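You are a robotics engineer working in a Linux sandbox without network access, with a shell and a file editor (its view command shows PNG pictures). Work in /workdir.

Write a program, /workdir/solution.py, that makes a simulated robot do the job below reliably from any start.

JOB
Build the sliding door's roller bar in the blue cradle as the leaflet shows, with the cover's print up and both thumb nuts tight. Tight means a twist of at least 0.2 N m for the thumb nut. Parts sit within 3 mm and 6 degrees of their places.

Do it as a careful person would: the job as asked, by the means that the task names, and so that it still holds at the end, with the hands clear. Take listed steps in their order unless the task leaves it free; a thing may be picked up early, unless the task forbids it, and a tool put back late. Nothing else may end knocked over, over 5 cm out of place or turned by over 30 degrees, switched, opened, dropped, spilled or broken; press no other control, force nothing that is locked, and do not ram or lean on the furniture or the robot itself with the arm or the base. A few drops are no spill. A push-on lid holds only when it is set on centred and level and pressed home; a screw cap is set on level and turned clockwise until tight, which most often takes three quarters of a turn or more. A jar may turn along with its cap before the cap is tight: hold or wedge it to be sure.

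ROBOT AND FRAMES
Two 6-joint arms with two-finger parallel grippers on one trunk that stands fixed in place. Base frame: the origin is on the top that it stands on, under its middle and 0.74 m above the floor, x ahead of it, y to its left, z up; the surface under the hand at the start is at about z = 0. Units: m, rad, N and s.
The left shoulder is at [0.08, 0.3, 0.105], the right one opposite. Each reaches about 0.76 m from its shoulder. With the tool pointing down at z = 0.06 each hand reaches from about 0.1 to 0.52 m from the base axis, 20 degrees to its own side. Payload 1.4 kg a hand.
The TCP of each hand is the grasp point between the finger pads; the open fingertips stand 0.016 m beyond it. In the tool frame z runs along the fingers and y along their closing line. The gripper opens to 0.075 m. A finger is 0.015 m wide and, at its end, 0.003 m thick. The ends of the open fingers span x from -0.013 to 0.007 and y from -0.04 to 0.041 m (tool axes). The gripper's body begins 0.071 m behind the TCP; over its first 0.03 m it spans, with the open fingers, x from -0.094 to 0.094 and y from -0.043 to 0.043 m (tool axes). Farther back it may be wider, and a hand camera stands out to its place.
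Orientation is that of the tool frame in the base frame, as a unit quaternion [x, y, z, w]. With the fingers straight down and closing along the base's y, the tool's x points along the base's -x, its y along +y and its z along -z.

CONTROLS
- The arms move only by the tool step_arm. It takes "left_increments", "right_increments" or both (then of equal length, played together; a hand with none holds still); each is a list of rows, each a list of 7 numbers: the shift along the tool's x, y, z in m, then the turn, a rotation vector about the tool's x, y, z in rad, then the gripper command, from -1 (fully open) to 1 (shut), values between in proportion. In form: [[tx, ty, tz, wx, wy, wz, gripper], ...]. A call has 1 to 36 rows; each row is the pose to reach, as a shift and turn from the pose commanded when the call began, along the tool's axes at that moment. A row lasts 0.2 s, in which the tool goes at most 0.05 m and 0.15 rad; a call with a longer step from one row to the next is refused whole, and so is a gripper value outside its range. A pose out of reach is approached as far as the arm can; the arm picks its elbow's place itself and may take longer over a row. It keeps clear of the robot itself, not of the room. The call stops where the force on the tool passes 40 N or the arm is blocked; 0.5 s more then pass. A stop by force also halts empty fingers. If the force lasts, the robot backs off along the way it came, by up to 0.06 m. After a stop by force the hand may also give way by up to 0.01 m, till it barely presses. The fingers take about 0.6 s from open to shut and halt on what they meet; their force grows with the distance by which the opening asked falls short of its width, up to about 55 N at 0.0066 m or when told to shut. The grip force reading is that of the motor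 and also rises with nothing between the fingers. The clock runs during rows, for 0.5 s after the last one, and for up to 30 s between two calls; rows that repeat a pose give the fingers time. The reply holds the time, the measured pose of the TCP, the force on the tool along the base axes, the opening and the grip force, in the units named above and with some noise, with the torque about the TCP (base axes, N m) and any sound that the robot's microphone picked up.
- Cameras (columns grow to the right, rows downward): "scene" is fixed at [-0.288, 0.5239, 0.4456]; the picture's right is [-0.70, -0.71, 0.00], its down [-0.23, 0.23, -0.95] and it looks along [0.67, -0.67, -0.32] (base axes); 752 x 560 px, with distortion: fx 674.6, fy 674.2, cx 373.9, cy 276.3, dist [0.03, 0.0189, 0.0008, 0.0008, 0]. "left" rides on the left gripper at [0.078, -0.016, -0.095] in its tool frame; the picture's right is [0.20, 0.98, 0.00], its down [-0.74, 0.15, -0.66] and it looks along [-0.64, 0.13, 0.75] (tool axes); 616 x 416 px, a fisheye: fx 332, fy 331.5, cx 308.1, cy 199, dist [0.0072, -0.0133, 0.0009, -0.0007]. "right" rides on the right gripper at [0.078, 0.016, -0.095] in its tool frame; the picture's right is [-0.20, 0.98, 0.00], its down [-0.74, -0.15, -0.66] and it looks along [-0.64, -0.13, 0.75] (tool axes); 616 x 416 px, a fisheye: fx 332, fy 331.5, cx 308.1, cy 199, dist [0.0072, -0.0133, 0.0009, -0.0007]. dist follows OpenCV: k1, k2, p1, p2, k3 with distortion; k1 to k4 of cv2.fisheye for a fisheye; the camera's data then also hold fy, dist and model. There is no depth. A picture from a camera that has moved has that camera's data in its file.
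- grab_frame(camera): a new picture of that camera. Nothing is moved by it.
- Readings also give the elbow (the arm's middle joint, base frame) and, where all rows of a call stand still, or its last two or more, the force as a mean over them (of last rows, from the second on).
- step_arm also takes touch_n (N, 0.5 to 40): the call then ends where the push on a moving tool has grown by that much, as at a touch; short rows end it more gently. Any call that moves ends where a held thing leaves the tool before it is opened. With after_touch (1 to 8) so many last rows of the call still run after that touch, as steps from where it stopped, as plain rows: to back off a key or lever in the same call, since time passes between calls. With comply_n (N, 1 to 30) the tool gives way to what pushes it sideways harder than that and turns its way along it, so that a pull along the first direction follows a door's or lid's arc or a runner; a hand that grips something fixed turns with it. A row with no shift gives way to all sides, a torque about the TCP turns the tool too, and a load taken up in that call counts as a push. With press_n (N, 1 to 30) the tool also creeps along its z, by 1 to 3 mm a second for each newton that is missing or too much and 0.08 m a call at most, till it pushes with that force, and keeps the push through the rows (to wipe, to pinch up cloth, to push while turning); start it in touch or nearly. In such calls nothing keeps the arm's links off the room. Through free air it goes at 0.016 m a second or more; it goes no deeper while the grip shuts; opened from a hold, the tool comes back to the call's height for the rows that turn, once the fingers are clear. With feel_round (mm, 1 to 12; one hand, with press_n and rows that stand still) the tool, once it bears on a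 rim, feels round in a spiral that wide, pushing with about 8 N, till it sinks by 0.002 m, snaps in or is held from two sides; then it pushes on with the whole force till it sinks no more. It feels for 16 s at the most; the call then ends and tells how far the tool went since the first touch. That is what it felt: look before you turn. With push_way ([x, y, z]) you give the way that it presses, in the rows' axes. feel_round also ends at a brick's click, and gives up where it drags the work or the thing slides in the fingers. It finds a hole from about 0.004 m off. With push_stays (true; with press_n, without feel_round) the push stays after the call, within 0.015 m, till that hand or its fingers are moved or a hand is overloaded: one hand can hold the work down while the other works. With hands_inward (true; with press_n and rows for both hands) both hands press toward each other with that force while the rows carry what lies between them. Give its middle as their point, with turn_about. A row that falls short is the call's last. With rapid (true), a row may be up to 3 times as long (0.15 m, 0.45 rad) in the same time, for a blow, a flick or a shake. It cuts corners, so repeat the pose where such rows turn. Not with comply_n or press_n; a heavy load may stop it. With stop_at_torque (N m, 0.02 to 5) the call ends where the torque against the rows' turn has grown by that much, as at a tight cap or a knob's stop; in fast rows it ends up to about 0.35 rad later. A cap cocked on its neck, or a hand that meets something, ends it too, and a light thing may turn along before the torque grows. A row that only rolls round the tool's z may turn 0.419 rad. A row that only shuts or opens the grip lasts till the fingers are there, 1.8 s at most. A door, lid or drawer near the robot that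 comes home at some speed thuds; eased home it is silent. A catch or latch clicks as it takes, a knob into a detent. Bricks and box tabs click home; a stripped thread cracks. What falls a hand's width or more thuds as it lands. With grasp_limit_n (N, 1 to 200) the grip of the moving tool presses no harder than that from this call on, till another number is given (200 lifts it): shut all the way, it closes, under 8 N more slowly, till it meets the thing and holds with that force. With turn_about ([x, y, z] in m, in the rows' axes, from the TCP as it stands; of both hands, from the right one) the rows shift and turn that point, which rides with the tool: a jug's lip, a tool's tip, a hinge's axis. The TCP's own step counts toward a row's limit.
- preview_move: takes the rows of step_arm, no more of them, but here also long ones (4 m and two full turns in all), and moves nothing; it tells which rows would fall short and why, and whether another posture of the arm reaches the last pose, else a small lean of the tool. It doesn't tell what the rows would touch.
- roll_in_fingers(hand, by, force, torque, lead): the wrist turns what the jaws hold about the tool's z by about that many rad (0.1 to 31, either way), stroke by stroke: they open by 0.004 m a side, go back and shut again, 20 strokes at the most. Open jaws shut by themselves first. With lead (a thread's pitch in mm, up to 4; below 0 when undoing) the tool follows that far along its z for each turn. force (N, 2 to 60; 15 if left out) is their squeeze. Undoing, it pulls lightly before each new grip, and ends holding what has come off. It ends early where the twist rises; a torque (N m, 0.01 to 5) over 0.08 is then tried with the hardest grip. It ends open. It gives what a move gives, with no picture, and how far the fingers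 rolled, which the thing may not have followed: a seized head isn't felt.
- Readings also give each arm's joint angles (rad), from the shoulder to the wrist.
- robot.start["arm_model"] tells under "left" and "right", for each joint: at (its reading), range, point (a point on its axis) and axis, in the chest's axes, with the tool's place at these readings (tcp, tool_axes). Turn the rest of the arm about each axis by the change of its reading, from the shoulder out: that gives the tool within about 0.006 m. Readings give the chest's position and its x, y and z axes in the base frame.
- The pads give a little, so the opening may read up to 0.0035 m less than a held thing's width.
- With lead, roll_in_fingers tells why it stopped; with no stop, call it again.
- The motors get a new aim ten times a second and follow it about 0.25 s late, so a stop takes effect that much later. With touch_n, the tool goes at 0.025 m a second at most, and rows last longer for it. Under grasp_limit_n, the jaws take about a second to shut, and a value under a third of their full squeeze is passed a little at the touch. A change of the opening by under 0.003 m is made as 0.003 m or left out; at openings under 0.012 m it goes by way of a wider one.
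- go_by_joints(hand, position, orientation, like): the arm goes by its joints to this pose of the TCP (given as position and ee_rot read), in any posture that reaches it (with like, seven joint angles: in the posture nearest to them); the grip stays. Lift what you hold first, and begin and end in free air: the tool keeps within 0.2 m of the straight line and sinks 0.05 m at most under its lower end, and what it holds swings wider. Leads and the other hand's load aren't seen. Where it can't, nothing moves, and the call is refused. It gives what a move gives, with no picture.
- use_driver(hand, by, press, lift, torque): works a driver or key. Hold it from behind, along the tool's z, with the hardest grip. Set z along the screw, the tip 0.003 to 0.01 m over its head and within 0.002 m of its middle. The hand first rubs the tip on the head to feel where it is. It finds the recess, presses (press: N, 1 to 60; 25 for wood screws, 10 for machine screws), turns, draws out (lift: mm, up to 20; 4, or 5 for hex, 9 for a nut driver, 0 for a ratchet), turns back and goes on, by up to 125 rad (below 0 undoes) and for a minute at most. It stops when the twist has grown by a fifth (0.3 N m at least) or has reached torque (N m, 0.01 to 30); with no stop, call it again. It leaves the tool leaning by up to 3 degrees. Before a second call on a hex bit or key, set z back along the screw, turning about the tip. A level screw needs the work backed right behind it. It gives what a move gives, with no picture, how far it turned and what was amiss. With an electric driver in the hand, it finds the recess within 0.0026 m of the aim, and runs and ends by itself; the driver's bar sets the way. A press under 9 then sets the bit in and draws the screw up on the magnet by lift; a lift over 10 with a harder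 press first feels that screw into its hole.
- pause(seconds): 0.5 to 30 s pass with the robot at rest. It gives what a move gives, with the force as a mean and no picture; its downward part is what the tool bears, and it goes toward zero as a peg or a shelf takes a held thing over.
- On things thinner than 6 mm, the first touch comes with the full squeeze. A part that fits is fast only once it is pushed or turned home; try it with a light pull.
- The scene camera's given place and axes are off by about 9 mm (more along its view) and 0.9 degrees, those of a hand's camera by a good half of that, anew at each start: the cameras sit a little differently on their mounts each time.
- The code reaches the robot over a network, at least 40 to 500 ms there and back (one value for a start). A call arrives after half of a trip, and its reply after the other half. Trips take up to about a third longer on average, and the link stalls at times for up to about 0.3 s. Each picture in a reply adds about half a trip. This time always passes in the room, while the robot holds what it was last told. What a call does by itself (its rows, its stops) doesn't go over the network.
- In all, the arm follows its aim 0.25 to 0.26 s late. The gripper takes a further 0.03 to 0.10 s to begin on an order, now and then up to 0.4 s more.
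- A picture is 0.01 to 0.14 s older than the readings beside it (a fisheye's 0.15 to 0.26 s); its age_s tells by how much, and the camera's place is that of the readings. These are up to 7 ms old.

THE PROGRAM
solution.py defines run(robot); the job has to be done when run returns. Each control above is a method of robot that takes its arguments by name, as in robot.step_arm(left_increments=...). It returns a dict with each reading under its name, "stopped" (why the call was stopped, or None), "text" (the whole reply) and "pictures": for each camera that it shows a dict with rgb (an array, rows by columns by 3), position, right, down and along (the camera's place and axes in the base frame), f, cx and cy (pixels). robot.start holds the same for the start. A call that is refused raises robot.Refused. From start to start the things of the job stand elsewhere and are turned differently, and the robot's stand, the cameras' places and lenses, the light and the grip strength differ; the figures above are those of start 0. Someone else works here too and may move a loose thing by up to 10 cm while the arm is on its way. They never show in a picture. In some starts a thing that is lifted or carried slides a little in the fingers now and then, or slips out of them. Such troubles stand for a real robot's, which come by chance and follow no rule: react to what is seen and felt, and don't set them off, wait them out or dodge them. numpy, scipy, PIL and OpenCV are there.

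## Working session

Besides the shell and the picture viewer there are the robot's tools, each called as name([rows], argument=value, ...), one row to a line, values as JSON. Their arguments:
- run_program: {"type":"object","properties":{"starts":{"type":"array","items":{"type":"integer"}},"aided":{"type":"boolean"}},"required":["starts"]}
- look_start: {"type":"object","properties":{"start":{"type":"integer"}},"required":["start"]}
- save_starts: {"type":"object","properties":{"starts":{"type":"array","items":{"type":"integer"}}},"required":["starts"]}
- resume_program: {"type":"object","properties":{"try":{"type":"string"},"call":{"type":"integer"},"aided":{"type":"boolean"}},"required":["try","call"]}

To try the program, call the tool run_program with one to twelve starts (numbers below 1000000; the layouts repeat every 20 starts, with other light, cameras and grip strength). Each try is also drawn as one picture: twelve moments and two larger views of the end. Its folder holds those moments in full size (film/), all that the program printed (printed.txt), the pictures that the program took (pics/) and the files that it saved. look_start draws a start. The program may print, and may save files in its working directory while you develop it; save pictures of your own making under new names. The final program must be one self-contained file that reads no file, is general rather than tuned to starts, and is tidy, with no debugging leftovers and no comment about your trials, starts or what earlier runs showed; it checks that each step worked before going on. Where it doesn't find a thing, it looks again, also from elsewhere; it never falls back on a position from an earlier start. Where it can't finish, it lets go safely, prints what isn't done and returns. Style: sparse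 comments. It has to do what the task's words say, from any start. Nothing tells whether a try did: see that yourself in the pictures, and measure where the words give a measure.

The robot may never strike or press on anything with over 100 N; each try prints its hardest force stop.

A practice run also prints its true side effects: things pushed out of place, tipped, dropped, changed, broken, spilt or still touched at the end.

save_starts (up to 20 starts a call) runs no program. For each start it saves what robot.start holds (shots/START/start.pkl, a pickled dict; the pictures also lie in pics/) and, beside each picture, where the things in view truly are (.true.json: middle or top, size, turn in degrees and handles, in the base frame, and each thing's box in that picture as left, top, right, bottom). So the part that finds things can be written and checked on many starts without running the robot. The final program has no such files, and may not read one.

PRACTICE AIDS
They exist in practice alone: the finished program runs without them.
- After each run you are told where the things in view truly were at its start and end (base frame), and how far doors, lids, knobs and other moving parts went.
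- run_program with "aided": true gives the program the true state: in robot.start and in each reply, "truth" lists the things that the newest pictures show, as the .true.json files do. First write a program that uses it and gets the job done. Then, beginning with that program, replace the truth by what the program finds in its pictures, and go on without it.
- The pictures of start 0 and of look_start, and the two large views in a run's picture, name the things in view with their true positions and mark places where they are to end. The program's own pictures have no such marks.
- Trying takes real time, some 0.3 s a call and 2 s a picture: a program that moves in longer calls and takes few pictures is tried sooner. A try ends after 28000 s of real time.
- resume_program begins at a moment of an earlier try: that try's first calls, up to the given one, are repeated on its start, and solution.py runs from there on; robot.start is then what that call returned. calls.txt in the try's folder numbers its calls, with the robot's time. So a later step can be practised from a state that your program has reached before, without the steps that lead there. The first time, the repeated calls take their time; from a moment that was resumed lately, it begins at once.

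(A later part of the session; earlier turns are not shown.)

```bash
cd /workdir; cat src/a_math.py src/b_chain.py src/c_shapes.py src/d_view.py src/e_arm.py
```

```text
import collections
import contextlib
import copy
import functools
import itertools

import cv2
import numpy as np
from scipy.spatial import ConvexHull
from scipy.spatial.transform import Rotation

MM = 0.001
DEG = np.pi / 180
X, Y, Z = np.eye(3)
DOWN = np.diag([-1.0, 1.0, -1.0])


# ---------------------------------------------------------------- geometry

def skew(vector):
    return np.cross(np.eye(3), vector)


def spin(axis, angle):
    angle = np.asarray(angle, float)[..., None, None]
    k = skew(axis)
    return np.eye(3) + np.sin(angle) * k + (1 - np.cos(angle)) * (k @ k)


def frame(place=(0, 0, 0), axes=np.eye(3)):
    place = np.asarray(place, float)
    pose = np.zeros(np.broadcast_shapes(place.shape[:-1], axes.shape[:-2]) + (4, 4))
    pose[..., :3, :3] = axes
    pose[..., :3, 3] = place
    pose[..., 3, 3] = 1
    return pose


def flat(x, y, z, yaw=0.0):
    return frame((x, y, z), spin(Z, yaw))


def nudge(six):
    return frame(six[:3], cv2.Rodrigues(np.array(six[3:], float))[0])


def offset(pose):
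    return np.r_[pose[:3, 3], Rotation.from_matrix(pose[:3, :3]).as_rotvec()]


def adjoint(pose):
    out = np.zeros((6, 6))
    out[:3, :3] = out[3:, 3:] = pose[:3, :3]
    out[:3, 3:] = skew(pose[:3, 3]) @ pose[:3, :3]
    return out


def inv(pose):
    return np.linalg.inv(pose)


def apply(pose, points):
    return np.asarray(points, float) @ pose[..., :3, :3].swapaxes(-1, -2) + (
        pose[:3, 3] if pose.ndim == 2 else pose[..., None, :3, 3])


def shifted(pose, by):
    return frame(pose[..., :3, 3] + by, pose[..., :3, :3])


def norm(vectors):
    return np.linalg.norm(vectors, axis=-1)


def unit(vectors):
    return vectors / (norm(vectors)[..., None] + 1e-12)


def yaw_of(pose):
    return np.arctan2(pose[1, 0], pose[0, 0])


def grid(*axes):
    return np.stack(np.meshgrid(*axes, indexing="ij"), -1).reshape(-1, len(axes))


# ---------------------------------------------------------------- kinematics

ACTIVE = [0, 1, 3, 4, 5, 6]


class Chain:
    """An arm's nominal kinematics. Joint vectors and poses may come in stacks."""

    def __init__(self, model, chest):
        self.limits = np.array(model["range"])[ACTIVE]
        self.points = np.array(model["point"])[ACTIVE] + chest
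        self.axes = unit(np.array(model["axis"])[ACTIVE])
        tool_axes = Rotation.from_matrix(np.array(model["tool_axes"]).T).as_matrix()
        self.home = frame(np.array(model["tcp"]) + chest, tool_axes)
        self.axes, self.points, self.home = self.joints(-np.array(model["at"])[ACTIVE])
        self.foot = self.points[0] * [1, 1, 0]
        self.straight = -np.arctan2(*(self.points[3] - self.points[2])[[0, 2]])
        self.limits[2, 0] = self.straight

    def joints(self, q):
        pose, axes, points = np.eye(4), [], []
        for j, (axis, point) in enumerate(zip(self.axes, self.points)):
            turn = spin(axis, q[..., j])
            pose = pose @ frame(point - turn @ point, turn)
            axes.append(pose[..., :3, :3] @ axis)
            points.append(pose[..., :3, :3] @ point + pose[..., :3, 3])
        return np.stack(axes, -2), np.stack(points, -2), pose @ self.home

    def tool(self, q):
        return self.joints(q)[2]

    def jacobian(self, q):
        """Shift and turn of the tool, in its own axes, for each joint."""
        axes, points, tool = self.joints(q)
        return np.vstack([(np.cross(axes, tool[:3, 3] - points) @ tool[:3, :3]).T, (axes @ tool[:3, :3]).T])

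    def weight(self, q):
        """Rough gravity torque on each joint."""
        axes, points, tool = self.joints(q)
        hand = tool[..., :3, 3] - 0.11 * tool[..., :3, 2]
        masses = [(1, 1.4, points[..., 1:3, :].mean(-2)), (2, 0.9, points[..., 2:4, :].mean(-2)),
                  (3, 0.45, points[..., 4, :]), (5, 0.9, hand)]
        return sum((np.cross(at[..., None, :] - points, -9.8 * mass * Z) * axes).sum(-1) * (np.arange(6) <= last)
                   for last, mass, at in masses)

    def solve(self, tool):
        """Joint angles for a tool pose, elbow up; nan where it is out of reach."""
        p = self.points
        hub = np.array([p[5, 0], p[0, 1], p[4, 2]])
        wrist = (tool @ inv(self.home) @ np.r_[hub, 1])[..., :3] - self.foot
        heading = np.arctan2(wrist[..., 1], wrist[..., 0])
        axes = spin(Z, -heading) @ tool[..., :3, :3]
        along = axes[..., :, 2]
        pitch = np.arctan2(along[..., 0], along[..., 2]) % (2 * np.pi)
        swing = np.arccos(np.clip(along[..., 1] * self.home[1, 2], -1, 1))
        rest = (spin(Y, pitch) @ spin(self.axes[4], swing)).swapaxes(-1, -2) @ axes @ self.home[:3, :3].T
        roll = np.arctan2(rest[..., 0, 2], rest[..., 0, 0]) * self.axes[5, 1]
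        upper, fore, short = p[2, 2] - p[1, 2], p[3] - p[2], hub[2] - p[3, 2]
        lower = np.hypot(fore[0], fore[2])
        out = norm(wrist[..., :2]) - short * np.sin(pitch) - (p[1, 0] - p[0, 0])
        up = wrist[..., 2] - short * np.cos(pitch) - p[1, 2]
        cos = (out ** 2 + up ** 2 - upper ** 2 - lower ** 2) / (2 * upper * lower)
        bend = np.arccos(np.where(abs(cos) < 1, cos, np.nan))
        shoulder = np.arctan2(out, up) - np.arctan2(lower * np.sin(bend), upper + lower * np.cos(bend))
        elbow = bend + self.straight
        return np.stack([heading * self.axes[0, 2], shoulder, elbow, pitch - shoulder - elbow, swing, roll], -1)

    def margin(self, q):
        return np.nan_to_num(np.minimum(q - self.limits[:, 0], self.limits[:, 1] - q).min(-1), nan=-1)


# ---------------------------------------------------------------- shapes (sizes in mm)

TABLE, BRASS, ORANGE, RED, BLACK, GREY, BLUE, OTHER, HIDDEN = range(9)


def box(x, y, z):
    return grid(x, y, z) * MM


def ring(radius, z, at=(0, 0), sides=24):
    angle = np.arange(sides) * 2 * np.pi / sides
    radius *= (1 + 1 / np.cos(np.pi / sides)) / 2
    return np.c_[at[0] + radius * np.cos(angle), at[1] + radius * np.sin(angle), np.full(sides, z)] * MM


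def drum(radius, low, high):
    return np.vstack([ring(radius, low), ring(radius, high)])


def bore(radius, low, high, sides=16):
    return [ring(radius, z, sides=sides) for z in (low, high)]


def pin(radius, top, at):
    return np.vstack([ring(r, z, at, 12) for r, z in ((radius, 4), (radius, top - 1.2), (radius - 1, top))])


def block(x, y, z, corner):
    return np.vstack([box((corner - x, x - corner), (-y, y), z), box((-x, x), (corner - y, y - corner), z)])


def oblong(x, y, z):
    return box(x, y, [z])[[0, 1, 3, 2]]


class Shape:
    """Convex solids and flat marks, with points strung along the edges and spread over the top.

    It looks the same at so many turns about its z axis; 0 if it is round.
    """

    def __init__(self, colour, solids, marks=(), step=3, turns=1):
        self.colour, self.turns, self.sided = colour, turns, turns > 0
        self.spins = flat(0, 0, 0, np.arange(0, 360, 360 / (turns or 24)) * DEG)
        edges, planes = [], []
        for k, corners in enumerate(solids):
            hull = ConvexHull(corners)
            faces = hull.equations
            planes.append(faces[np.unique(faces.round(5) + 0.0, axis=0, return_index=True)[1]])
            for i, m in grid(range(len(faces)), range(3)):
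                one, two = faces[i, :3], faces[hull.neighbors[i, m], :3]
                if hull.neighbors[i, m] > i and one @ two < 0.99999:
                    edges.append((*corners[np.delete(hull.simplices[i], m)], one, two, one @ two < 0.8, k))
        for mark in marks:
            out = Z if mark[0, 2] > MM else -Z
            edges += [(a, b, out, out, True, -1) for a, b in zip(mark, np.roll(mark, 1, 0))]
        rows = []
        for a, b, *rest in edges:
            count = max(1, round(norm(b - a) / (step * MM)))
            rows += [(a + (b - a) * (i + 0.5) / count, unit(b - a), *rest) for i in range(count)]
        self.points, self.along, self.one, self.two, self.sharp, self.solid = map(np.array, zip(*rows))
        self.solids, self.planes = solids, np.vstack(planes)
        self.cuts = np.cumsum([0] + [len(p) for p in planes[:-1]])
        low, high = np.vstack(solids).min(0), np.vstack(solids).max(0)
        self.middle, self.size = (low + high) / 2, high - low
        self.radius = norm(self.size) / 2
        top = grid(*[np.arange(a + MM / 2, b, 1.5 * MM) for a, b in zip(low[:2], high[:2])], [-0.1])
        top[:, 2] = 10 - 10.1 * self.entry(10 * Z, top)
        self.top = top[np.isfinite(top[:, 2])]
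        face = self.top[np.random.default_rng(0).permutation(len(self.top))[:160]]
        for mark in marks:
            outline = (mark[:, :2] / MM).astype(np.float32)
            face = face[[cv2.pointPolygonTest(outline, tuple(p[:2] / MM), True) < -0.5 for p in face]]
        self.face = face

    def entry(self, eye, points, grow=0.0):
        """Share of the way from the eye to each point at which a solid is entered; inf for a miss."""
        gap = grow - self.planes[:, :3] @ eye - self.planes[:, 3]
        rate = (points - eye) @ self.planes[:, :3].T + 1e-15
        way = gap / rate
        into = np.maximum.reduceat(np.where(rate < 0, way, 0), self.cuts, 1)
        out = np.minimum.reduceat(np.where(rate < 0, np.inf, way), self.cuts, 1)
        return np.where(into < out, into, np.inf).min(1)

    def edges(self, eye):
        """Edge points that the eye sees, and which of them lie on the outline."""
        sight = unit(eye - self.points)
        one, two = (sight * self.one).sum(1), (sight * self.two).sum(1)
        rim = (one > 0) != (two > 0)
        index = np.nonzero(rim | (self.sharp & (one > 0.15) & (two > 0.15)))[0]
        entry = self.entry(eye, self.points[index], -0.15 * MM)
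        return index[entry >= 1], (rim[index] & np.isinf(entry))[entry >= 1]


AXLES = [(x, -10) for x in (-105, -45, 45, 105)]
STUDS = [(-75, 12), (75, 12)]
TONGUES = [(-142, 0), (142, 0)]
SADDLE = 24
PAD = np.array([0.5, 0, 10]) * MM
FINGER_CUTS = [(16, -5.1, 6.3, 2.9), (2.7, -16.9, 7.2, 4.7), (-9.3, -25, 6.8, 6.8), (-23.3, -35, 7.4, 11.5),
               (-39.3, -46.7, 7.3, 18.4), (-55.3, -67.5, 6.3, 25.5)]


def cradle_solids():
    solids = [box((-170, 170), (-40, 40), (0, 8))]
    for s in (-1, 1):
        across, lengthwise = (s * 68, s * 82), (-12, 12)
        solids += [box(across, (-31, 31), (8, SADDLE)), box((s * 140.4, s * 163), lengthwise, (8, SADDLE))]
        solids.append(np.vstack([box((s * 155.6, s * 163), lengthwise, [SADDLE]),
                                 box((s * 158, s * 163), lengthwise, [28])]))
        solids += [np.vstack([box(across, (u * 23.6, u * 31), [SADDLE]), box(across, (u * 26, u * 31), [28])])
                   for u in (-1, 1)]
    return solids


def finger(side):
    cuts = [box((a, b), (0.2 * side, thick * side), [z]) for z, a, b, thick in FINGER_CUTS]
    return Shape(BLACK, [np.vstack(pair) for pair in zip(cuts, cuts[1:])], step=2)


SHEET = box((-155, 155), (-23, 23), (0, 4))
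SHAPES = {
    "cradle": Shape(BLUE, cradle_solids(), [oblong((-50, 50), (-38.6, -25.1), 8.2)], 6),
    "plate": Shape(GREY, [SHEET, box((-8, 8), (-2, 2), (4, 15))]
                   + [box((x - 2, x + 2), (-8, 8), (4, 15)) for x, _ in TONGUES]
                   + [pin(4, 25, at) for at in AXLES] + [pin(3, 36, at) for at in STUDS], step=5),
    "cover": Shape(GREY, [SHEET], [ring(4.4, 4, at, 12) for at in AXLES] + [ring(3.4, 4, at, 12) for at in STUDS], 5),
    "bush": Shape(BRASS, [drum(10.35, 0.2, 1.7), drum(7.05, 1.7, 15)], bore(4.3, 0.2, 15), turns=0),
    "wheel": Shape(ORANGE, [drum(18, 0.1, 2), drum(14, 2, 10), drum(18, 10, 11.9)], bore(7.4, 0.1, 11.9, 24), turns=0),
    "spacer": Shape(BLACK, [drum(6.85, 0.4, 15.6)], bore(3.4, 0.4, 15.6), turns=0),
    "nut": Shape(BRASS, [drum(6, 0, 4), drum(13, 4, 14)], bore(3.3, 0, 14), turns=0),
    "buffer": Shape(GREY, [block(11, 19, (0, 15), 2.5)], [oblong((-2.4, 2.4), (-8.4, 8.4), z) for z in (0, 15)],
                    turns=2),
    "guide": Shape(RED, [block(16, 13, (0, 15), 2), box((-11, 11), (-31, -13), (5.5, 9.5))],
                   [oblong((-8.4, 8.4), (-2.4, 2.4), z) for z in (0, 15)]),
}
LONG = ("cradle", "plate", "cover")
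SMALL = [kind for kind in SHAPES if kind not in LONG]
FINGERS = {side: finger(side) for side in (-1, 1)}
PALM = Shape(BLACK, [box((-72, 8), (-64, 64), (-110, -54))], step=8)
# The ways in which a small part may lie after a fall: degrees about its x and y axes.
FALLS = {"bush": [(0, 103), (0, 180)], "wheel": [(0, 90)], "spacer": [(0, 90)], "nut": [(0, 90), (0, 180)],
         "buffer": [(0, 90), (90, 0)], "guide": [(0, 90), (-90, 0)]}
LEANS = [(0, 20), (0, 55), (35, 0), (-35, 0)]


@functools.cache
def lying(shape, tilt):
    """A shape's poses at this tilt and all headings, resting on z = 0 with its middle over the origin."""
    axes = spin(X, tilt[0] * DEG) @ spin(Y, tilt[1] * DEG)
    headings = np.arange(0, 360 / (shape.turns or 360) if abs(axes[2, 2]) > 0.999 else 360, 12) * DEG
    height = -((np.vstack(shape.solids) - shape.middle) @ axes[2]).min()
    return frame(Z * height, spin(Z, headings) @ axes) @ frame(-shape.middle)


# ---------------------------------------------------------------- pictures

class Blob:
    """A patch of one colour, made of one or more loops of pixels."""

    def __init__(self, colour, loops, bare=1.0):
        self.colour, self.loops, self.bare = colour, loops, bare
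        moments = cv2.moments(cv2.convexHull(np.vstack(loops).astype(np.float32)))
        self.area = moments["m00"] + 1e-9
        self.middle = np.array([moments["m10"], moments["m01"]]) / self.area

    def overlap(self, other):
        """Likeness in shape and size, from 0 to 1."""
        masks = np.zeros((2, 80, 80), np.uint8)
        for mask, blob in zip(masks, (self, other)):
            for loop in blob.loops:
                cv2.fillPoly(mask, [((loop - blob.middle) * 36 / self.area ** 0.5 + 40).astype(np.int32)], 1)
        return masks.all(0).sum() / masks.any(0).sum()


class View:
    """A hand camera's picture with the arm's state. Poses given to it are in the camera's frame."""

    def __init__(self, picture, arm):
        self.rgb, self.arm, self.pose = picture["rgb"], arm, arm.hand() @ arm.mount()
        self.q, self.slack, self.width = arm.q, arm.q - arm.aim, arm.width
        self.focal = np.array([picture["f"], picture["fy"]])
        self.centre = np.array([picture["cx"], picture["cy"]])
        self.bend = np.r_[np.array(picture["dist"])[::-1], 1]
        self.corner = np.array(self.rgb.shape[1::-1]) - 1
        self.mix, self.colours, self.blobs = np.eye(3), None, []

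    def project(self, points):
        out = np.hypot(points[..., 0], points[..., 1]) + 1e-12
        angle = np.arctan2(out, points[..., 2])
        scale = angle * np.polyval(self.bend, np.minimum(angle, 1.4) ** 2) / out
        return points[..., :2] * scale[..., None] * self.focal + self.centre

    def slope(self, pose, points):
        """Pixels of the points, and how they follow a nudge of their pose."""
        seen = apply(pose, points)
        pixels = self.project(seen)
        shift = np.stack([(self.project(seen + 1e-6 * axis) - pixels) / 1e-6 for axis in pose[:3, :3].T], -1)
        return pixels, np.concatenate([shift, np.cross(points[:, None], shift)], -1)

    def ground(self, pixels, z):
        """Where pixels' rays meet a level plane in the base frame; far off if they don't."""
        off = (pixels - self.centre) / self.focal
        angle = out = norm(off) + 1e-12
        for _ in range(4):
            angle = out / np.polyval(self.bend, angle ** 2)
        rays = np.concatenate([off * (np.sin(angle) / out)[..., None], np.cos(angle)[..., None]], -1)
        rays = rays @ self.pose[:3, :3].T
        return self.pose[:3, 3] + rays * ((z - self.pose[2, 3]) / np.minimum(rays[..., 2], -0.01))[..., None]

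    def poses_at(self, pixel, shape, tilt, floor):
        """The poses in which a shape lies at this tilt on a level floor, with its middle at the pixel."""
        poses = shifted(lying(shape, tilt), Z * floor)
        return shifted(poses, self.ground(pixel, apply(poses[0], shape.middle)[2]) * [1, 1, 0])

    def sees(self, pose):
        return inv(self.pose) @ pose

    def range(self, pose):
        return norm(pose[:3, 3] - self.pose[:3, 3])

    def colour_at(self, points):
        pixels = self.project(points)
        column, row = np.moveaxis(np.clip(pixels + 0.5, 0, self.corner).astype(int), -1, 0)
        return self.colours[row, column]

    def silhouette(self, shape, pose):
        mask = np.zeros(self.rgb.shape[:2], np.uint8)
        for k, corners in enumerate(shape.solids):
            seen = apply(pose, np.vstack([corners, shape.points[shape.solid == k]]))
            seen = seen[seen[:, 2] > 0.005]
            if len(seen) > 2:
                loop = seen[cv2.convexHull((seen[:, :2] / seen[:, 2:]).astype(np.float32), returnPoints=False)[:, 0]]
                loop = np.linspace(loop, np.roll(loop, -1, 0), 5, axis=1).reshape(-1, 3)
                cv2.fillPoly(mask, [(self.project(loop) * 8).astype(np.int32)], 1, shift=3)
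        return mask

    def without(self, parts):
        """The same view with these (shape, pose) pairs blanked out."""
        known = np.zeros_like(self.colours)
        for part in parts:
            known |= self.silhouette(*part)
        view = copy.copy(self)
        view.colours = np.where(cv2.dilate(known, np.ones((7, 7))), HIDDEN, self.colours)
        return view

    def outline(self, shape, pose):
        pixels = [self.project(apply(pose, corners)).astype(np.float32) for corners in shape.solids]
        return Blob(shape.colour, [cv2.convexHull(corners)[:, 0] for corners in pixels])

    def gripper(self):
        eye = inv(self.arm.mount())
        return [(shape, eye @ frame(Y * side * self.width / 2)) for side, shape in FINGERS.items()] + [(PALM, eye)]

    def tones(self):
        log = np.log(cv2.GaussianBlur(self.rgb.astype(np.float32), (0, 0), 0.8) + 8)
        return np.dstack([log[..., 1], log[..., 0] - log[..., 1], log[..., 2] - log[..., 1]])

    def ink(self, points):
        """How much fine dark lines stand out at these points."""
        column, row = self.project(points).round().astype(int).T
        lines = cv2.morphologyEx(self.tones()[..., 0], cv2.MORPH_BLACKHAT, np.ones((7, 7)))
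        return np.percentile(lines[row, column], 80)

    def hidden(self):
        return cv2.dilate(sum(self.silhouette(*part) for part in self.gripper()), np.ones((5, 5))) > 0

    def ground_tones(self):
        pixels = grid(np.arange(4, self.corner[0], 8), np.arange(4, self.corner[1], 8))
        column, row = pixels[norm(self.ground(pixels, 0)[:, :2] - [0.3, 0]) < 0.3].T
        return self.tones()[row, column][~self.hidden()[row, column]]

    def classify(self):
        """Sorts the pixels by colour, taking the table's colour as the reference."""
        tone, hidden = self.tones(), self.hidden()
        light, red, blue = np.moveaxis(tone - self.arm.table.astype(np.float32), -1, 0)
        hue, strength = np.degrees(np.arctan2(-blue, red)), np.hypot(red, blue)
        self.colours = np.select(
            [hidden, (strength > 0.42) & (hue > 65) & (hue < 100), (strength > 0.3) & (hue > 20) & (hue < 63),
             (strength > 0.4) & (abs(hue) < 20), (red < -0.3) & (blue > 0.2), (light < -0.75) & (strength < 0.36),
             (blue - red > 0.11) & (strength < 0.4), strength < 0.13],
            [HIDDEN, BRASS, ORANGE, RED, BLUE, BLACK, GREY, TABLE], OTHER).astype(np.uint8)
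        self.colours[:2] = self.colours[-2:] = self.colours[:, :2] = self.colours[:, -2:] = HIDDEN
        # Shadows change brightness only, so brightness counts less in finding edges.
        shade = unit(np.exp([self.arm.table[1], 0, self.arm.table[2]]))
        self.mix = (np.eye(3) - 0.7 * np.outer(shade, shade)).astype(np.float32)
        self.blobs = self.find_blobs()

    def patches(self, colour):
        mask = (self.colours == colour) | (self.colours == BLACK) & (colour == GREY)
        mask = cv2.morphologyEx(mask.astype(np.uint8), cv2.MORPH_OPEN, np.ones((3, 3)))
        return cv2.findContours(mask, cv2.RETR_EXTERNAL, cv2.CHAIN_APPROX_NONE)[0]

    def find_blobs(self):
        found = []
        for colour in (BRASS, ORANGE, RED, BLACK, GREY):
            for contour in self.patches(colour):
                if not 30 < cv2.contourArea(cv2.convexHull(contour)) < min(20000, 1.5 * cv2.contourArea(contour)):
                    continue
                edge = contour[:, 0]
                outward = unit(edge - edge.mean(0))
                column, row = np.clip(edge + 3 * outward + 0.5, 0, self.corner).astype(int).T
                around = self.colours[row, column]
                if (around == HIDDEN).mean() < 0.03:
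                    found.append(Blob(colour, [edge + 0.7 * outward], (around == TABLE).mean()))
        return found

    def find_edges(self, image, pixels, normals, reach):
        """How far along each normal the best edge lies, and its contrast."""
        steps = np.arange(-np.ceil(reach) - 2.5, np.ceil(reach) + 2.6, 0.5)
        profile = 0
        for aside in (-1.5, -0.5, 0.5, 1.5):
            line = pixels[:, None] + normals[:, None] * steps[:, None] + (normals[:, ::-1] * [aside, -aside])[:, None]
            profile += cv2.remap(image, line.astype(np.float32), None, cv2.INTER_LINEAR, None, cv2.BORDER_REPLICATE)
        rise = 2 * (profile[:, 3:-1] - profile[:, 1:-3]) + profile[:, 4:] - profile[:, :-4]
        rise, steps = norm(rise @ self.mix) / 16, steps[3:-3]
        before, here, after = rise[:, :-2], rise[:, 1:-1], rise[:, 2:]
        merit = ((here >= before) & (here > after)) * np.sqrt(here) * np.exp(-0.5 * (steps / reach) ** 2)
        best = np.arange(len(pixels)), merit.argmax(1)
        fine = 0.25 * (before - after)[best] / np.minimum((before - 2 * here + after)[best], -1e-6)
        return steps[best[1]] + np.clip(fine, -0.5, 0.5), here[best] * (merit[best] > 0)


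# ---------------------------------------------------------------- arms

# An arm's errors: its stand, joint zeros, give under friction, sag under weight, play, camera mount.
STAND, ZERO, GIVE, SAG, PLAY, MOUNT = (slice(k, k + 6) for k in range(0, 36, 6))
ERROR_MEAN = np.r_[0, 0, 0, 0, -0.011, 0, np.zeros(6), 0.42, 0, 0, 0.05, 0.2, 0.1, 0, 0, 0, 0.01, 0.012, np.zeros(13)]
ERROR_SPREAD = np.r_[[0.004] * 3, [0.007] * 3, 0.025, 0.012, 0.012, [0.045] * 3, 0.15, 0.08, 0.08, 0.1, 0.15, 0.3,
                     0, 0.001, 0.001, 0.004, 0.004, 0, [0.0012] * 3, [0.0025] * 3, 0.0035, 0.0035, 0.007, [0.006] * 3]
LAGS = np.array([[-7, -24, -19, -12, -8, -9], [7, 16, 14, 12, 10, 9]]) * 0.001
OPEN = 0.075


class Arm:
    """Readings, commanded posture and estimated errors of one arm."""

    def __init__(self, start, side):
        self.side, self.inward = side, -1 if side == "left" else 1
        self.chain = Chain(start["arm_model"][side], np.array(start["chest position"]))
        self.errors, self.at, self.table = ERROR_MEAN.copy(), None, None
        self.grip, self.held, self.holding = -1.0, None, None
        self.park, self.headings = None, [-50, -30, -15, 0, 12]
        self.lags, self.ways = LAGS.copy(), np.ones(6, int)
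        self.read(start)
        self.aim = self.noted = self.q
        picture = start["pictures"][side]
        axes = Rotation.from_matrix(np.array([picture[key] for key in ("right", "down", "along")]).T).as_matrix()
        self.camera = inv(self.chain.tool(self.q)) @ frame(picture["position"], axes)

    def read(self, reply):
        q = np.array(reply[self.side + "_joint angles"])[ACTIVE]
        tool, slope = self.chain.tool(q), self.chain.jacobian(q)[:3]
        miss = (reply[self.side + "_position"] - tool[:3, 3]) @ tool[:3, :3]
        self.q = q + slope.T @ np.linalg.solve(slope @ slope.T + 0.01 * np.eye(3), miss)
        self.width = reply[self.side + "_grip_width"]
        self.force = np.array(reply[self.side + "_wrist_force"])

    def holds(self):
        return abs(self.width - self.holding[1]) < 2.5 * MM

    def mount(self):
        return self.camera @ nudge(self.errors[MOUNT])

    def stand(self):
        return frame(self.chain.foot) @ nudge(self.errors[STAND]) @ frame(-self.chain.foot)

    def bending(self, q, slack=0.0):
        e = self.errors
        return e[ZERO] + e[GIVE] * slack + e[SAG] * self.chain.weight(q) + e[PLAY]

    def hand_at(self, q, slack=0.0):
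        """Where the tool truly is at these joint readings."""
        return self.stand() @ self.chain.tool(q + self.bending(q, slack))

    def hand(self):
        return self.hand_at(self.q, self.q - self.aim)

    def posture(self, hand, slack=0.0):
        """Joint readings at which the tool truly has this pose."""
        q = self.chain.solve(inv(self.stand()) @ hand)
        return q - self.bending(q - self.errors[ZERO], slack)

    def slope(self, q, slack):
        """How the true tool pose follows the errors."""
        joints = self.chain.jacobian(q + self.bending(q, slack))
        stand = adjoint(inv(self.hand_at(q, slack)) @ frame(self.chain.foot))
        return np.hstack([stand, joints, joints * slack, joints * self.chain.weight(q), joints, np.zeros((6, 6))])
```

```bash
cd /workdir; cat src/f_world.py
```

```text
# ---------------------------------------------------------------- what is known

# Shares of a thing's outline that have to show. A strip's long edges fit even where it lies off lengthwise.
SEEN = 0.57
WELL_SEEN = {kind: 0.88 if kind in LONG else 0.7 for kind in SHAPES}
KINDS_OF = {colour: [kind for kind in SMALL if SHAPES[kind].colour == colour]
            for colour in (BRASS, ORANGE, RED, BLACK, GREY)}


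class Thing:
    """Its pose is in the base frame or, while an arm holds it, in that arm's tool frame.

    A part that may have fallen has a floor: the height of what it lies on.
    """

    def __init__(self, kind, pose, shape=None, holder=None, floor=None):
        self.kind, self.pose, self.shape, self.holder = kind, pose, shape or SHAPES[kind], holder
        self.at, self.fitted, self.sightings, self.nearest = None, False, 0, np.inf
        self.setbacks, self.given_up, self.floor = collections.Counter(), False, floor

    def toppled(self):
        return self.floor is not None and self.pose[2, 2] < 0.9

    def level(self, shift, turn):
        """A spread for a thing that stays on its level ground."""
        return np.array([shift, shift, 0.1 * MM, 0.002, 0.002, turn * (self.shape.sided or self.toppled())])

    def placed(self):
        return self.holder.hand() @ self.pose if self.holder else self.pose

    def turn_at(self, goal):
        """The turn, of those that leave its shape the same, that takes the goal nearest to its pose."""
        yaw, step = yaw_of(inv(goal) @ self.placed()), 2 * np.pi / (self.shape.turns or 1e6)
        return flat(0, 0, 0, step * round(yaw / step))

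    def miss(self, goal):
        return offset(inv(goal @ self.turn_at(goal)) @ self.placed())


class Estimate:
    """One Kalman filter over both arms' errors and the poses of all things."""

    def __init__(self, arms):
        self.arms, self.things = arms, []
        self.cov = np.diag(np.tile(ERROR_SPREAD, 2) ** 2)
        for k, arm in enumerate(arms):
            arm.at = np.arange(36) + 36 * k

    def all(self, *kinds):
        return [thing for thing in self.things if thing.kind in kinds]

    def add(self, thing, spread):
        thing.at = len(self.cov) + np.arange(6)
        self.things.append(thing)
        self.cov = np.pad(self.cov, (0, 6))
        self.loosen(thing, spread)
        return thing

    def forget(self, thing):
        self.cov = np.delete(np.delete(self.cov, thing.at, 0), thing.at, 1)
        self.things.remove(thing)
        for k, other in enumerate(self.things):
            other.at = 72 + 6 * k + np.arange(6)

    def reset(self, thing, pose, spread):
        thing.pose, self.cov[thing.at], self.cov[:, thing.at] = pose, 0, 0
        self.loosen(thing, spread)

    def loosen(self, thing, spread):
        """The spread is along and about the thing's axes; the tool's if it is held, the base's if it has toppled."""
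        axes = np.kron(np.eye(2), thing.pose[:3, :3].T if thing.holder or thing.toppled() else np.eye(3)) * spread
        self.cov[np.ix_(thing.at, thing.at)] += axes @ axes.T

    def shift(self, change):
        for arm in self.arms:
            arm.errors = arm.errors + change[arm.at]
        for thing in self.things:
            thing.pose = thing.pose @ nudge(change[thing.at])

    def update(self, measure, rounds):
        """Iterated update; measure(round) yields (slope, information, gradient) for each piece of evidence."""
        total = np.zeros(len(self.cov))
        for setting in rounds:
            information, gradient = np.zeros_like(self.cov), np.zeros_like(total)
            for slope, weight, pull in measure(setting):
                used = np.nonzero(slope.any(0))[0]
                information[np.ix_(used, used)] += slope[:, used].T @ weight @ slope[:, used]
                gradient += slope.T @ pull
            system = np.eye(len(total)) + self.cov @ information
            step = -np.linalg.solve(system, self.cov @ gradient + total)
            self.shift(step)
            total += step
        self.cov = np.linalg.solve(system, self.cov)
        self.cov = (self.cov + self.cov.T) / 2

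    def travelled(self, arm, q):
        """The joints' play is less and less the same as the arm moves on."""
        keep, at = 0.98 * np.exp(-norm(q - arm.noted) / 0.5), arm.at[PLAY]
        arm.errors[PLAY] *= keep
        arm.noted = q
        self.cov[at] *= keep
        self.cov[:, at] *= keep
        self.cov[at, at] += (1 - keep ** 2) * ERROR_SPREAD[PLAY] ** 2

    def hand_over(self, thing, arm, taken):
        """Moves a thing's pose from the base frame into the tool frame, or back."""
        self.travelled(arm, arm.q)
        within = inv(arm.hand()) @ thing.pose if taken else thing.pose
        link = np.eye(len(self.cov))
        link[np.ix_(thing.at, arm.at)] = adjoint(inv(within)) @ arm.slope(arm.q, arm.q - arm.aim) * (-1 if taken else 1)
        self.cov = link @ self.cov @ link.T
        thing.pose, thing.holder, arm.held = (within, arm, thing) if taken else (arm.hand() @ within, None, None)
        thing.floor = None

    def squeeze(self, thing, grip):
        """The fingers centre what they hold and square it to themselves."""
        centre, across = apply(grip, PAD), grip[:3, 1]
        if not thing.shape.turns and abs(across[2]) < 0.7:
            across = unit(thing.pose[1, :3] * [1, 1, 0])
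        self.loosen(thing, [0.3 * MM, 5 * MM, 0.2 * MM, 0.05, 0.01, 0.1])

        def measure(_):
            axes, slope = thing.pose[:3, :3], np.zeros((3, len(self.cov)))
            slope[0, thing.at] = np.r_[axes[1], -axes[1] @ skew(centre)]
            slope[1:, thing.at[3:]] = -axes[::2] @ skew(across)
            weight = np.diag(np.array([0.15 * MM, 0.01, 0.01]) ** -2)
            yield slope, weight, weight @ np.r_[apply(thing.pose, centre)[1], axes[::2] @ across]

        self.update(measure, range(2))

    def tie(self, thing, base, seat, spread):
        """Takes in that a thing sits at this place on its base."""
        slope = np.zeros((6, len(self.cov)))
        slope[:, thing.at], slope[:, base.at] = np.eye(6), -adjoint(inv(seat))
        weight = np.diag(np.r_[np.ones(5), thing.shape.sided] / np.square(spread))
        self.update(lambda _: [(slope, weight, weight @ offset(inv(base.pose @ seat) @ thing.pose))], range(3))

    def sights(self, view, things):
        """Each thing's pose in the camera's frame, and how that follows the state."""
        arm, mount = view.arm, view.arm.mount()
        view.pose = arm.hand_at(view.q, view.slack) @ mount
        moving = adjoint(inv(mount)) @ arm.slope(view.q, view.slack)
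        for thing in things:
            pose = inv(mount if thing.holder else view.pose) @ thing.pose
            slope, back = np.zeros((6, len(self.cov))), -adjoint(inv(pose))
            if not thing.holder:
                slope[:, arm.at] = back @ moving
            slope[:, arm.at[MOUNT]] = back
            if thing.at is not None:
                slope[:, thing.at] = np.eye(6)
            yield pose, slope

    def spots(self, view, things):
        """The things' middles in the picture, and how those follow the state."""
        pixels, slopes = np.zeros((len(things), 2)), np.zeros((len(things), 2, len(self.cov)))
        for k, (pose, slope) in enumerate(self.sights(view, things)):
            pixel, local = view.slope(pose, things[k].shape.middle[None])
            pixels[k], slopes[k] = pixel[0], local[0] @ slope
        return pixels, slopes

    def pair(self, view, blobs):
        """The largest set of (thing, blob) pairs that agree with one camera pose."""
        things = [t for t in self.all(*SMALL) if not t.holder]
        pixels, slopes = self.spots(view, things)
        areas = [view.outline(t.shape, view.sees(t.pose)).area for t in things]
        options = np.array([(i, j) for i, t in enumerate(things) for j, b in enumerate(blobs)
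                            if b.colour == t.shape.colour and 0.68 < b.area / areas[i] < 1.4
                            and norm(b.middle - pixels[i]) < 120]).reshape(-1, 2)
        if not len(options):
            return []
        slopes = slopes[options[:, 0]].reshape(2 * len(options), -1)
        noise = np.repeat([1.0 + 0.06 * blobs[j].area ** 0.5 for j in options[:, 1]], 2)
        start = np.array([blobs[j].middle - pixels[i] for i, j in options]), slopes @ self.cov @ slopes.T
        rows = np.arange(len(noise)).reshape(-1, 2)
        best = 0, []
        for first in range(len(options)):
            miss, spread = start[0], start[1] + np.diag(noise ** 2)
            free, chosen, score = np.ones(len(options), bool), [], 0
            while free.any():
                own = inv(spread[rows[:, :, None], rows[:, None]] + 1e-6 * np.eye(2))
                cost = np.where(free, np.einsum("ni,nij,nj->n", miss, own, miss), np.inf)
                k = cost.argmin() if chosen else first
                if cost[k] > 13:
                    break
                gain = spread[:, rows[k]] @ own[k]
                miss, spread = miss - (gain @ miss[k]).reshape(-1, 2), spread - gain @ spread[rows[k]]
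                free &= (options != options[k]).all(1)
                chosen.append(k)
                score += 16 - cost[k]
            best = max(best, (score, chosen))
        return [(things[i], blobs[j]) for i, j in options[best[1]]]

    def centre_on(self, view, pairs):
        def measure(_):
            for (_, blob), pixel, slope in zip(pairs, *self.spots(view, [thing for thing, _ in pairs])):
                weight = (1.0 + 0.06 * blob.area ** 0.5) ** -2
                yield slope, weight * np.eye(2), weight * (pixel - blob.middle)

        self.update(measure, range(2))
        list(self.sights(view, []))

    def blockers(self, view):
        things = [t for t in self.things if t.holder in (None, view.arm)]
        return view.gripper() + [(t.shape, pose) for t, (pose, _) in zip(things, self.sights(view, things))]

    @staticmethod
    def in_sight(view, shape, pose, points, blockers):
        """Which of a shape's points are in the picture and not behind something else."""
        seen = apply(pose, points)
        pixels = view.project(seen)
        clear = (pixels > 4).all(1) & (pixels < view.corner - 4).all(1)
        for other, place in blockers:
            middle = apply(place, other.middle)
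            near = clear & (norm(np.cross(unit(seen), middle)) < other.radius + 2 * MM)
            if near.any() and not (other is shape and np.allclose(place, pose, atol=1e-4)):
                back = inv(place)
                targets = apply(back, seen[near])
                within = other.entry(back[:3, 3], targets, 0.7 * MM)
                clear[near] = (within > 1 - 1.5 * MM / norm(seen[near]))
        return clear

    def visible_edges(self, view, shape, pose, blockers):
        index, outline = shape.edges(inv(pose)[:3, 3])
        clear = self.in_sight(view, shape, pose, shape.points[index], blockers)
        clear &= norm(np.cross(unit(apply(pose, shape.points[index])), shape.along[index] @ pose[:3, :3].T)) > 0.3
        return index[clear], outline[clear]

    @staticmethod
    def match(view, image, shape, pose, index, reach):
        """For edge points: the miss in pixels, its slope, the contrast, and the sign of an outward miss."""
        pixels, slope = view.slope(pose, shape.points[index])
        normals = unit((slope[..., :3] @ shape.along[index][..., None])[..., 0])[:, ::-1] * [1, -1]
        miss, contrast = view.find_edges(image, pixels, normals, reach)
        slope = (normals[..., None] * slope).sum(1)
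        return -miss, slope, contrast, normals, np.sign((slope[:, :3] * (shape.one + shape.two)[index]).sum(1))

    def trace(self, view, things, reaches):
        """Fits the things' edges to the picture. Gives for each the share of its outline that was found."""
        image, edges, found = view.rgb.astype(np.float32), {}, {}

        def measure(reach):
            if reach in (reaches[0], reaches[-2]):
                blockers = self.blockers(view)
                for thing, (pose, _) in zip(things, self.sights(view, things)):
                    edges[thing] = self.visible_edges(view, thing.shape, pose, blockers)
            for thing, (pose, chain) in zip(things, self.sights(view, things)):
                index, outline = edges[thing]
                if reach > 2 or thing.kind == "finger":
                    index, outline = index[outline], outline[outline]
                if outline.sum() < 8:
                    continue
                miss, slope, contrast, normals, outward = self.match(view, image, thing.shape, pose, index, reach)
                hits = (abs(miss) < 1) & (contrast > 2)
                found[thing], slot = hits[outline].mean(), hits[thing.shape.solid[index] < 0]
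                if thing.kind in ("buffer", "guide") and len(slot) > 8:
                    found[thing] = 0.6 * found[thing] + 0.4 * slot.mean()
                if thing.kind in ("plate", "cover") and norm(pose[:3, 3]) < 0.22:
                    across = hits[abs(thing.shape.along[index, 0]) < 0.7]
                    found[thing] = found[thing] ** 0.5 * min((across.sum() + 4) / (len(across) + 5) + 0.25, 1)
                weight = np.clip((contrast - 1.5) / 5, 0, 1) / (1 + (miss / (0.3 * reach)) ** 2) ** 2 / 0.5 ** 2
                if reach <= 2 and found[thing] < 0.4:
                    continue
                # All edges of a thing share a small shift and a swelling.
                slope = np.c_[slope, normals, outward * outline]
                full = slope.T @ (np.c_[slope, miss] * weight[:, None])
                full[6:, 6:9] += np.diag(np.array([0.2, 0.2, 0.3]) ** -2)
                full = full[:6] - full[:6, 6:9] @ np.linalg.solve(full[6:, 6:9], full[6:])
                yield chain, full[:, :6], full[:, 9]

        self.update(measure, reaches)
        list(self.sights(view, []))
        return found

    @staticmethod
    def likeliest(view, thing, poses):
        """Of these poses of a held thing, the few at which its colour shows best."""
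        points = np.vstack([thing.shape.points[::3], thing.shape.face])
        colours = view.colour_at(apply(inv(view.arm.mount()) @ poses, points))
        return poses[np.argsort((colours == TABLE).sum(1) - (colours == thing.shape.colour).sum(1))[:12]]

    def fits(self, view, thing, starts, spread, reaches=(14, 9, 5, 3, 2, 1.5)):
        """Fits a thing alone from each of these poses, changing nothing. Gives (share of its outline, pose) pairs."""
        trial, before, fits = copy.copy(self), thing.pose, []
        for thing.pose in starts:
            trial.cov = np.zeros_like(self.cov)
            trial.loosen(thing, spread)
            fits.append((trial.trace(view, [thing], reaches).get(thing, 0), thing.pose))
        thing.pose = before
        return fits

    def refind(self, view, thing, poses, spread):
        """Fits a thing afresh from each of these poses and keeps the best. Gives the share of its outline."""
        before = thing.pose

        def best_of(starts, *reaches):
            return max(self.fits(view, thing, starts, spread, *reaches),
                       key=lambda fit: fit[0] - norm(offset(inv(before) @ fit[1]).reshape(2, 3)) @ (4, 0.4))

        share, thing.pose = best_of(poses)
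        if thing.kind in LONG:
            share, thing.pose = best_of([thing.pose @ flat(x, 0, 0) for x in np.arange(-12, 13, 1.5) * MM], [2, 2, 1.5])
        if share < SEEN:
            thing.pose = before
            return share
        self.loosen(thing, spread)
        return self.trace(view, [thing], [3, 2, 1.5]).get(thing, 0)

    def refind_long(self, view, thing):
        ways = grid([0], np.arange(-12, 13, 4) * MM, (0, -4 * MM, 4 * MM), (0, -0.1, 0.1), [0], [0])
        return self.refind(view, thing, [thing.pose @ nudge(way) for way in ways], [3 * MM] * 3 + [0.08, 0.02, 0.02])

    def fit_mount(self, views):
        """Finds the camera's place on the hand from the fingers, which stay dark in all pictures."""
        view = copy.copy(views[0])
        lightest = np.max([v.rgb.mean(2) for v in views], 0)
        dark = np.percentile(lightest[view.hidden()], 15)
        view.rgb = np.dstack([3 * np.clip(lightest, dark + 20, dark + 80)] * 3)
        fingers = [Thing("finger", frame(Y * side * view.width / 2), FINGERS[side], view.arm) for side in FINGERS]
        return self.trace(view, fingers, [30, 30, 24, 18, 12, 8, 5, 3, 2, 1.5])
```

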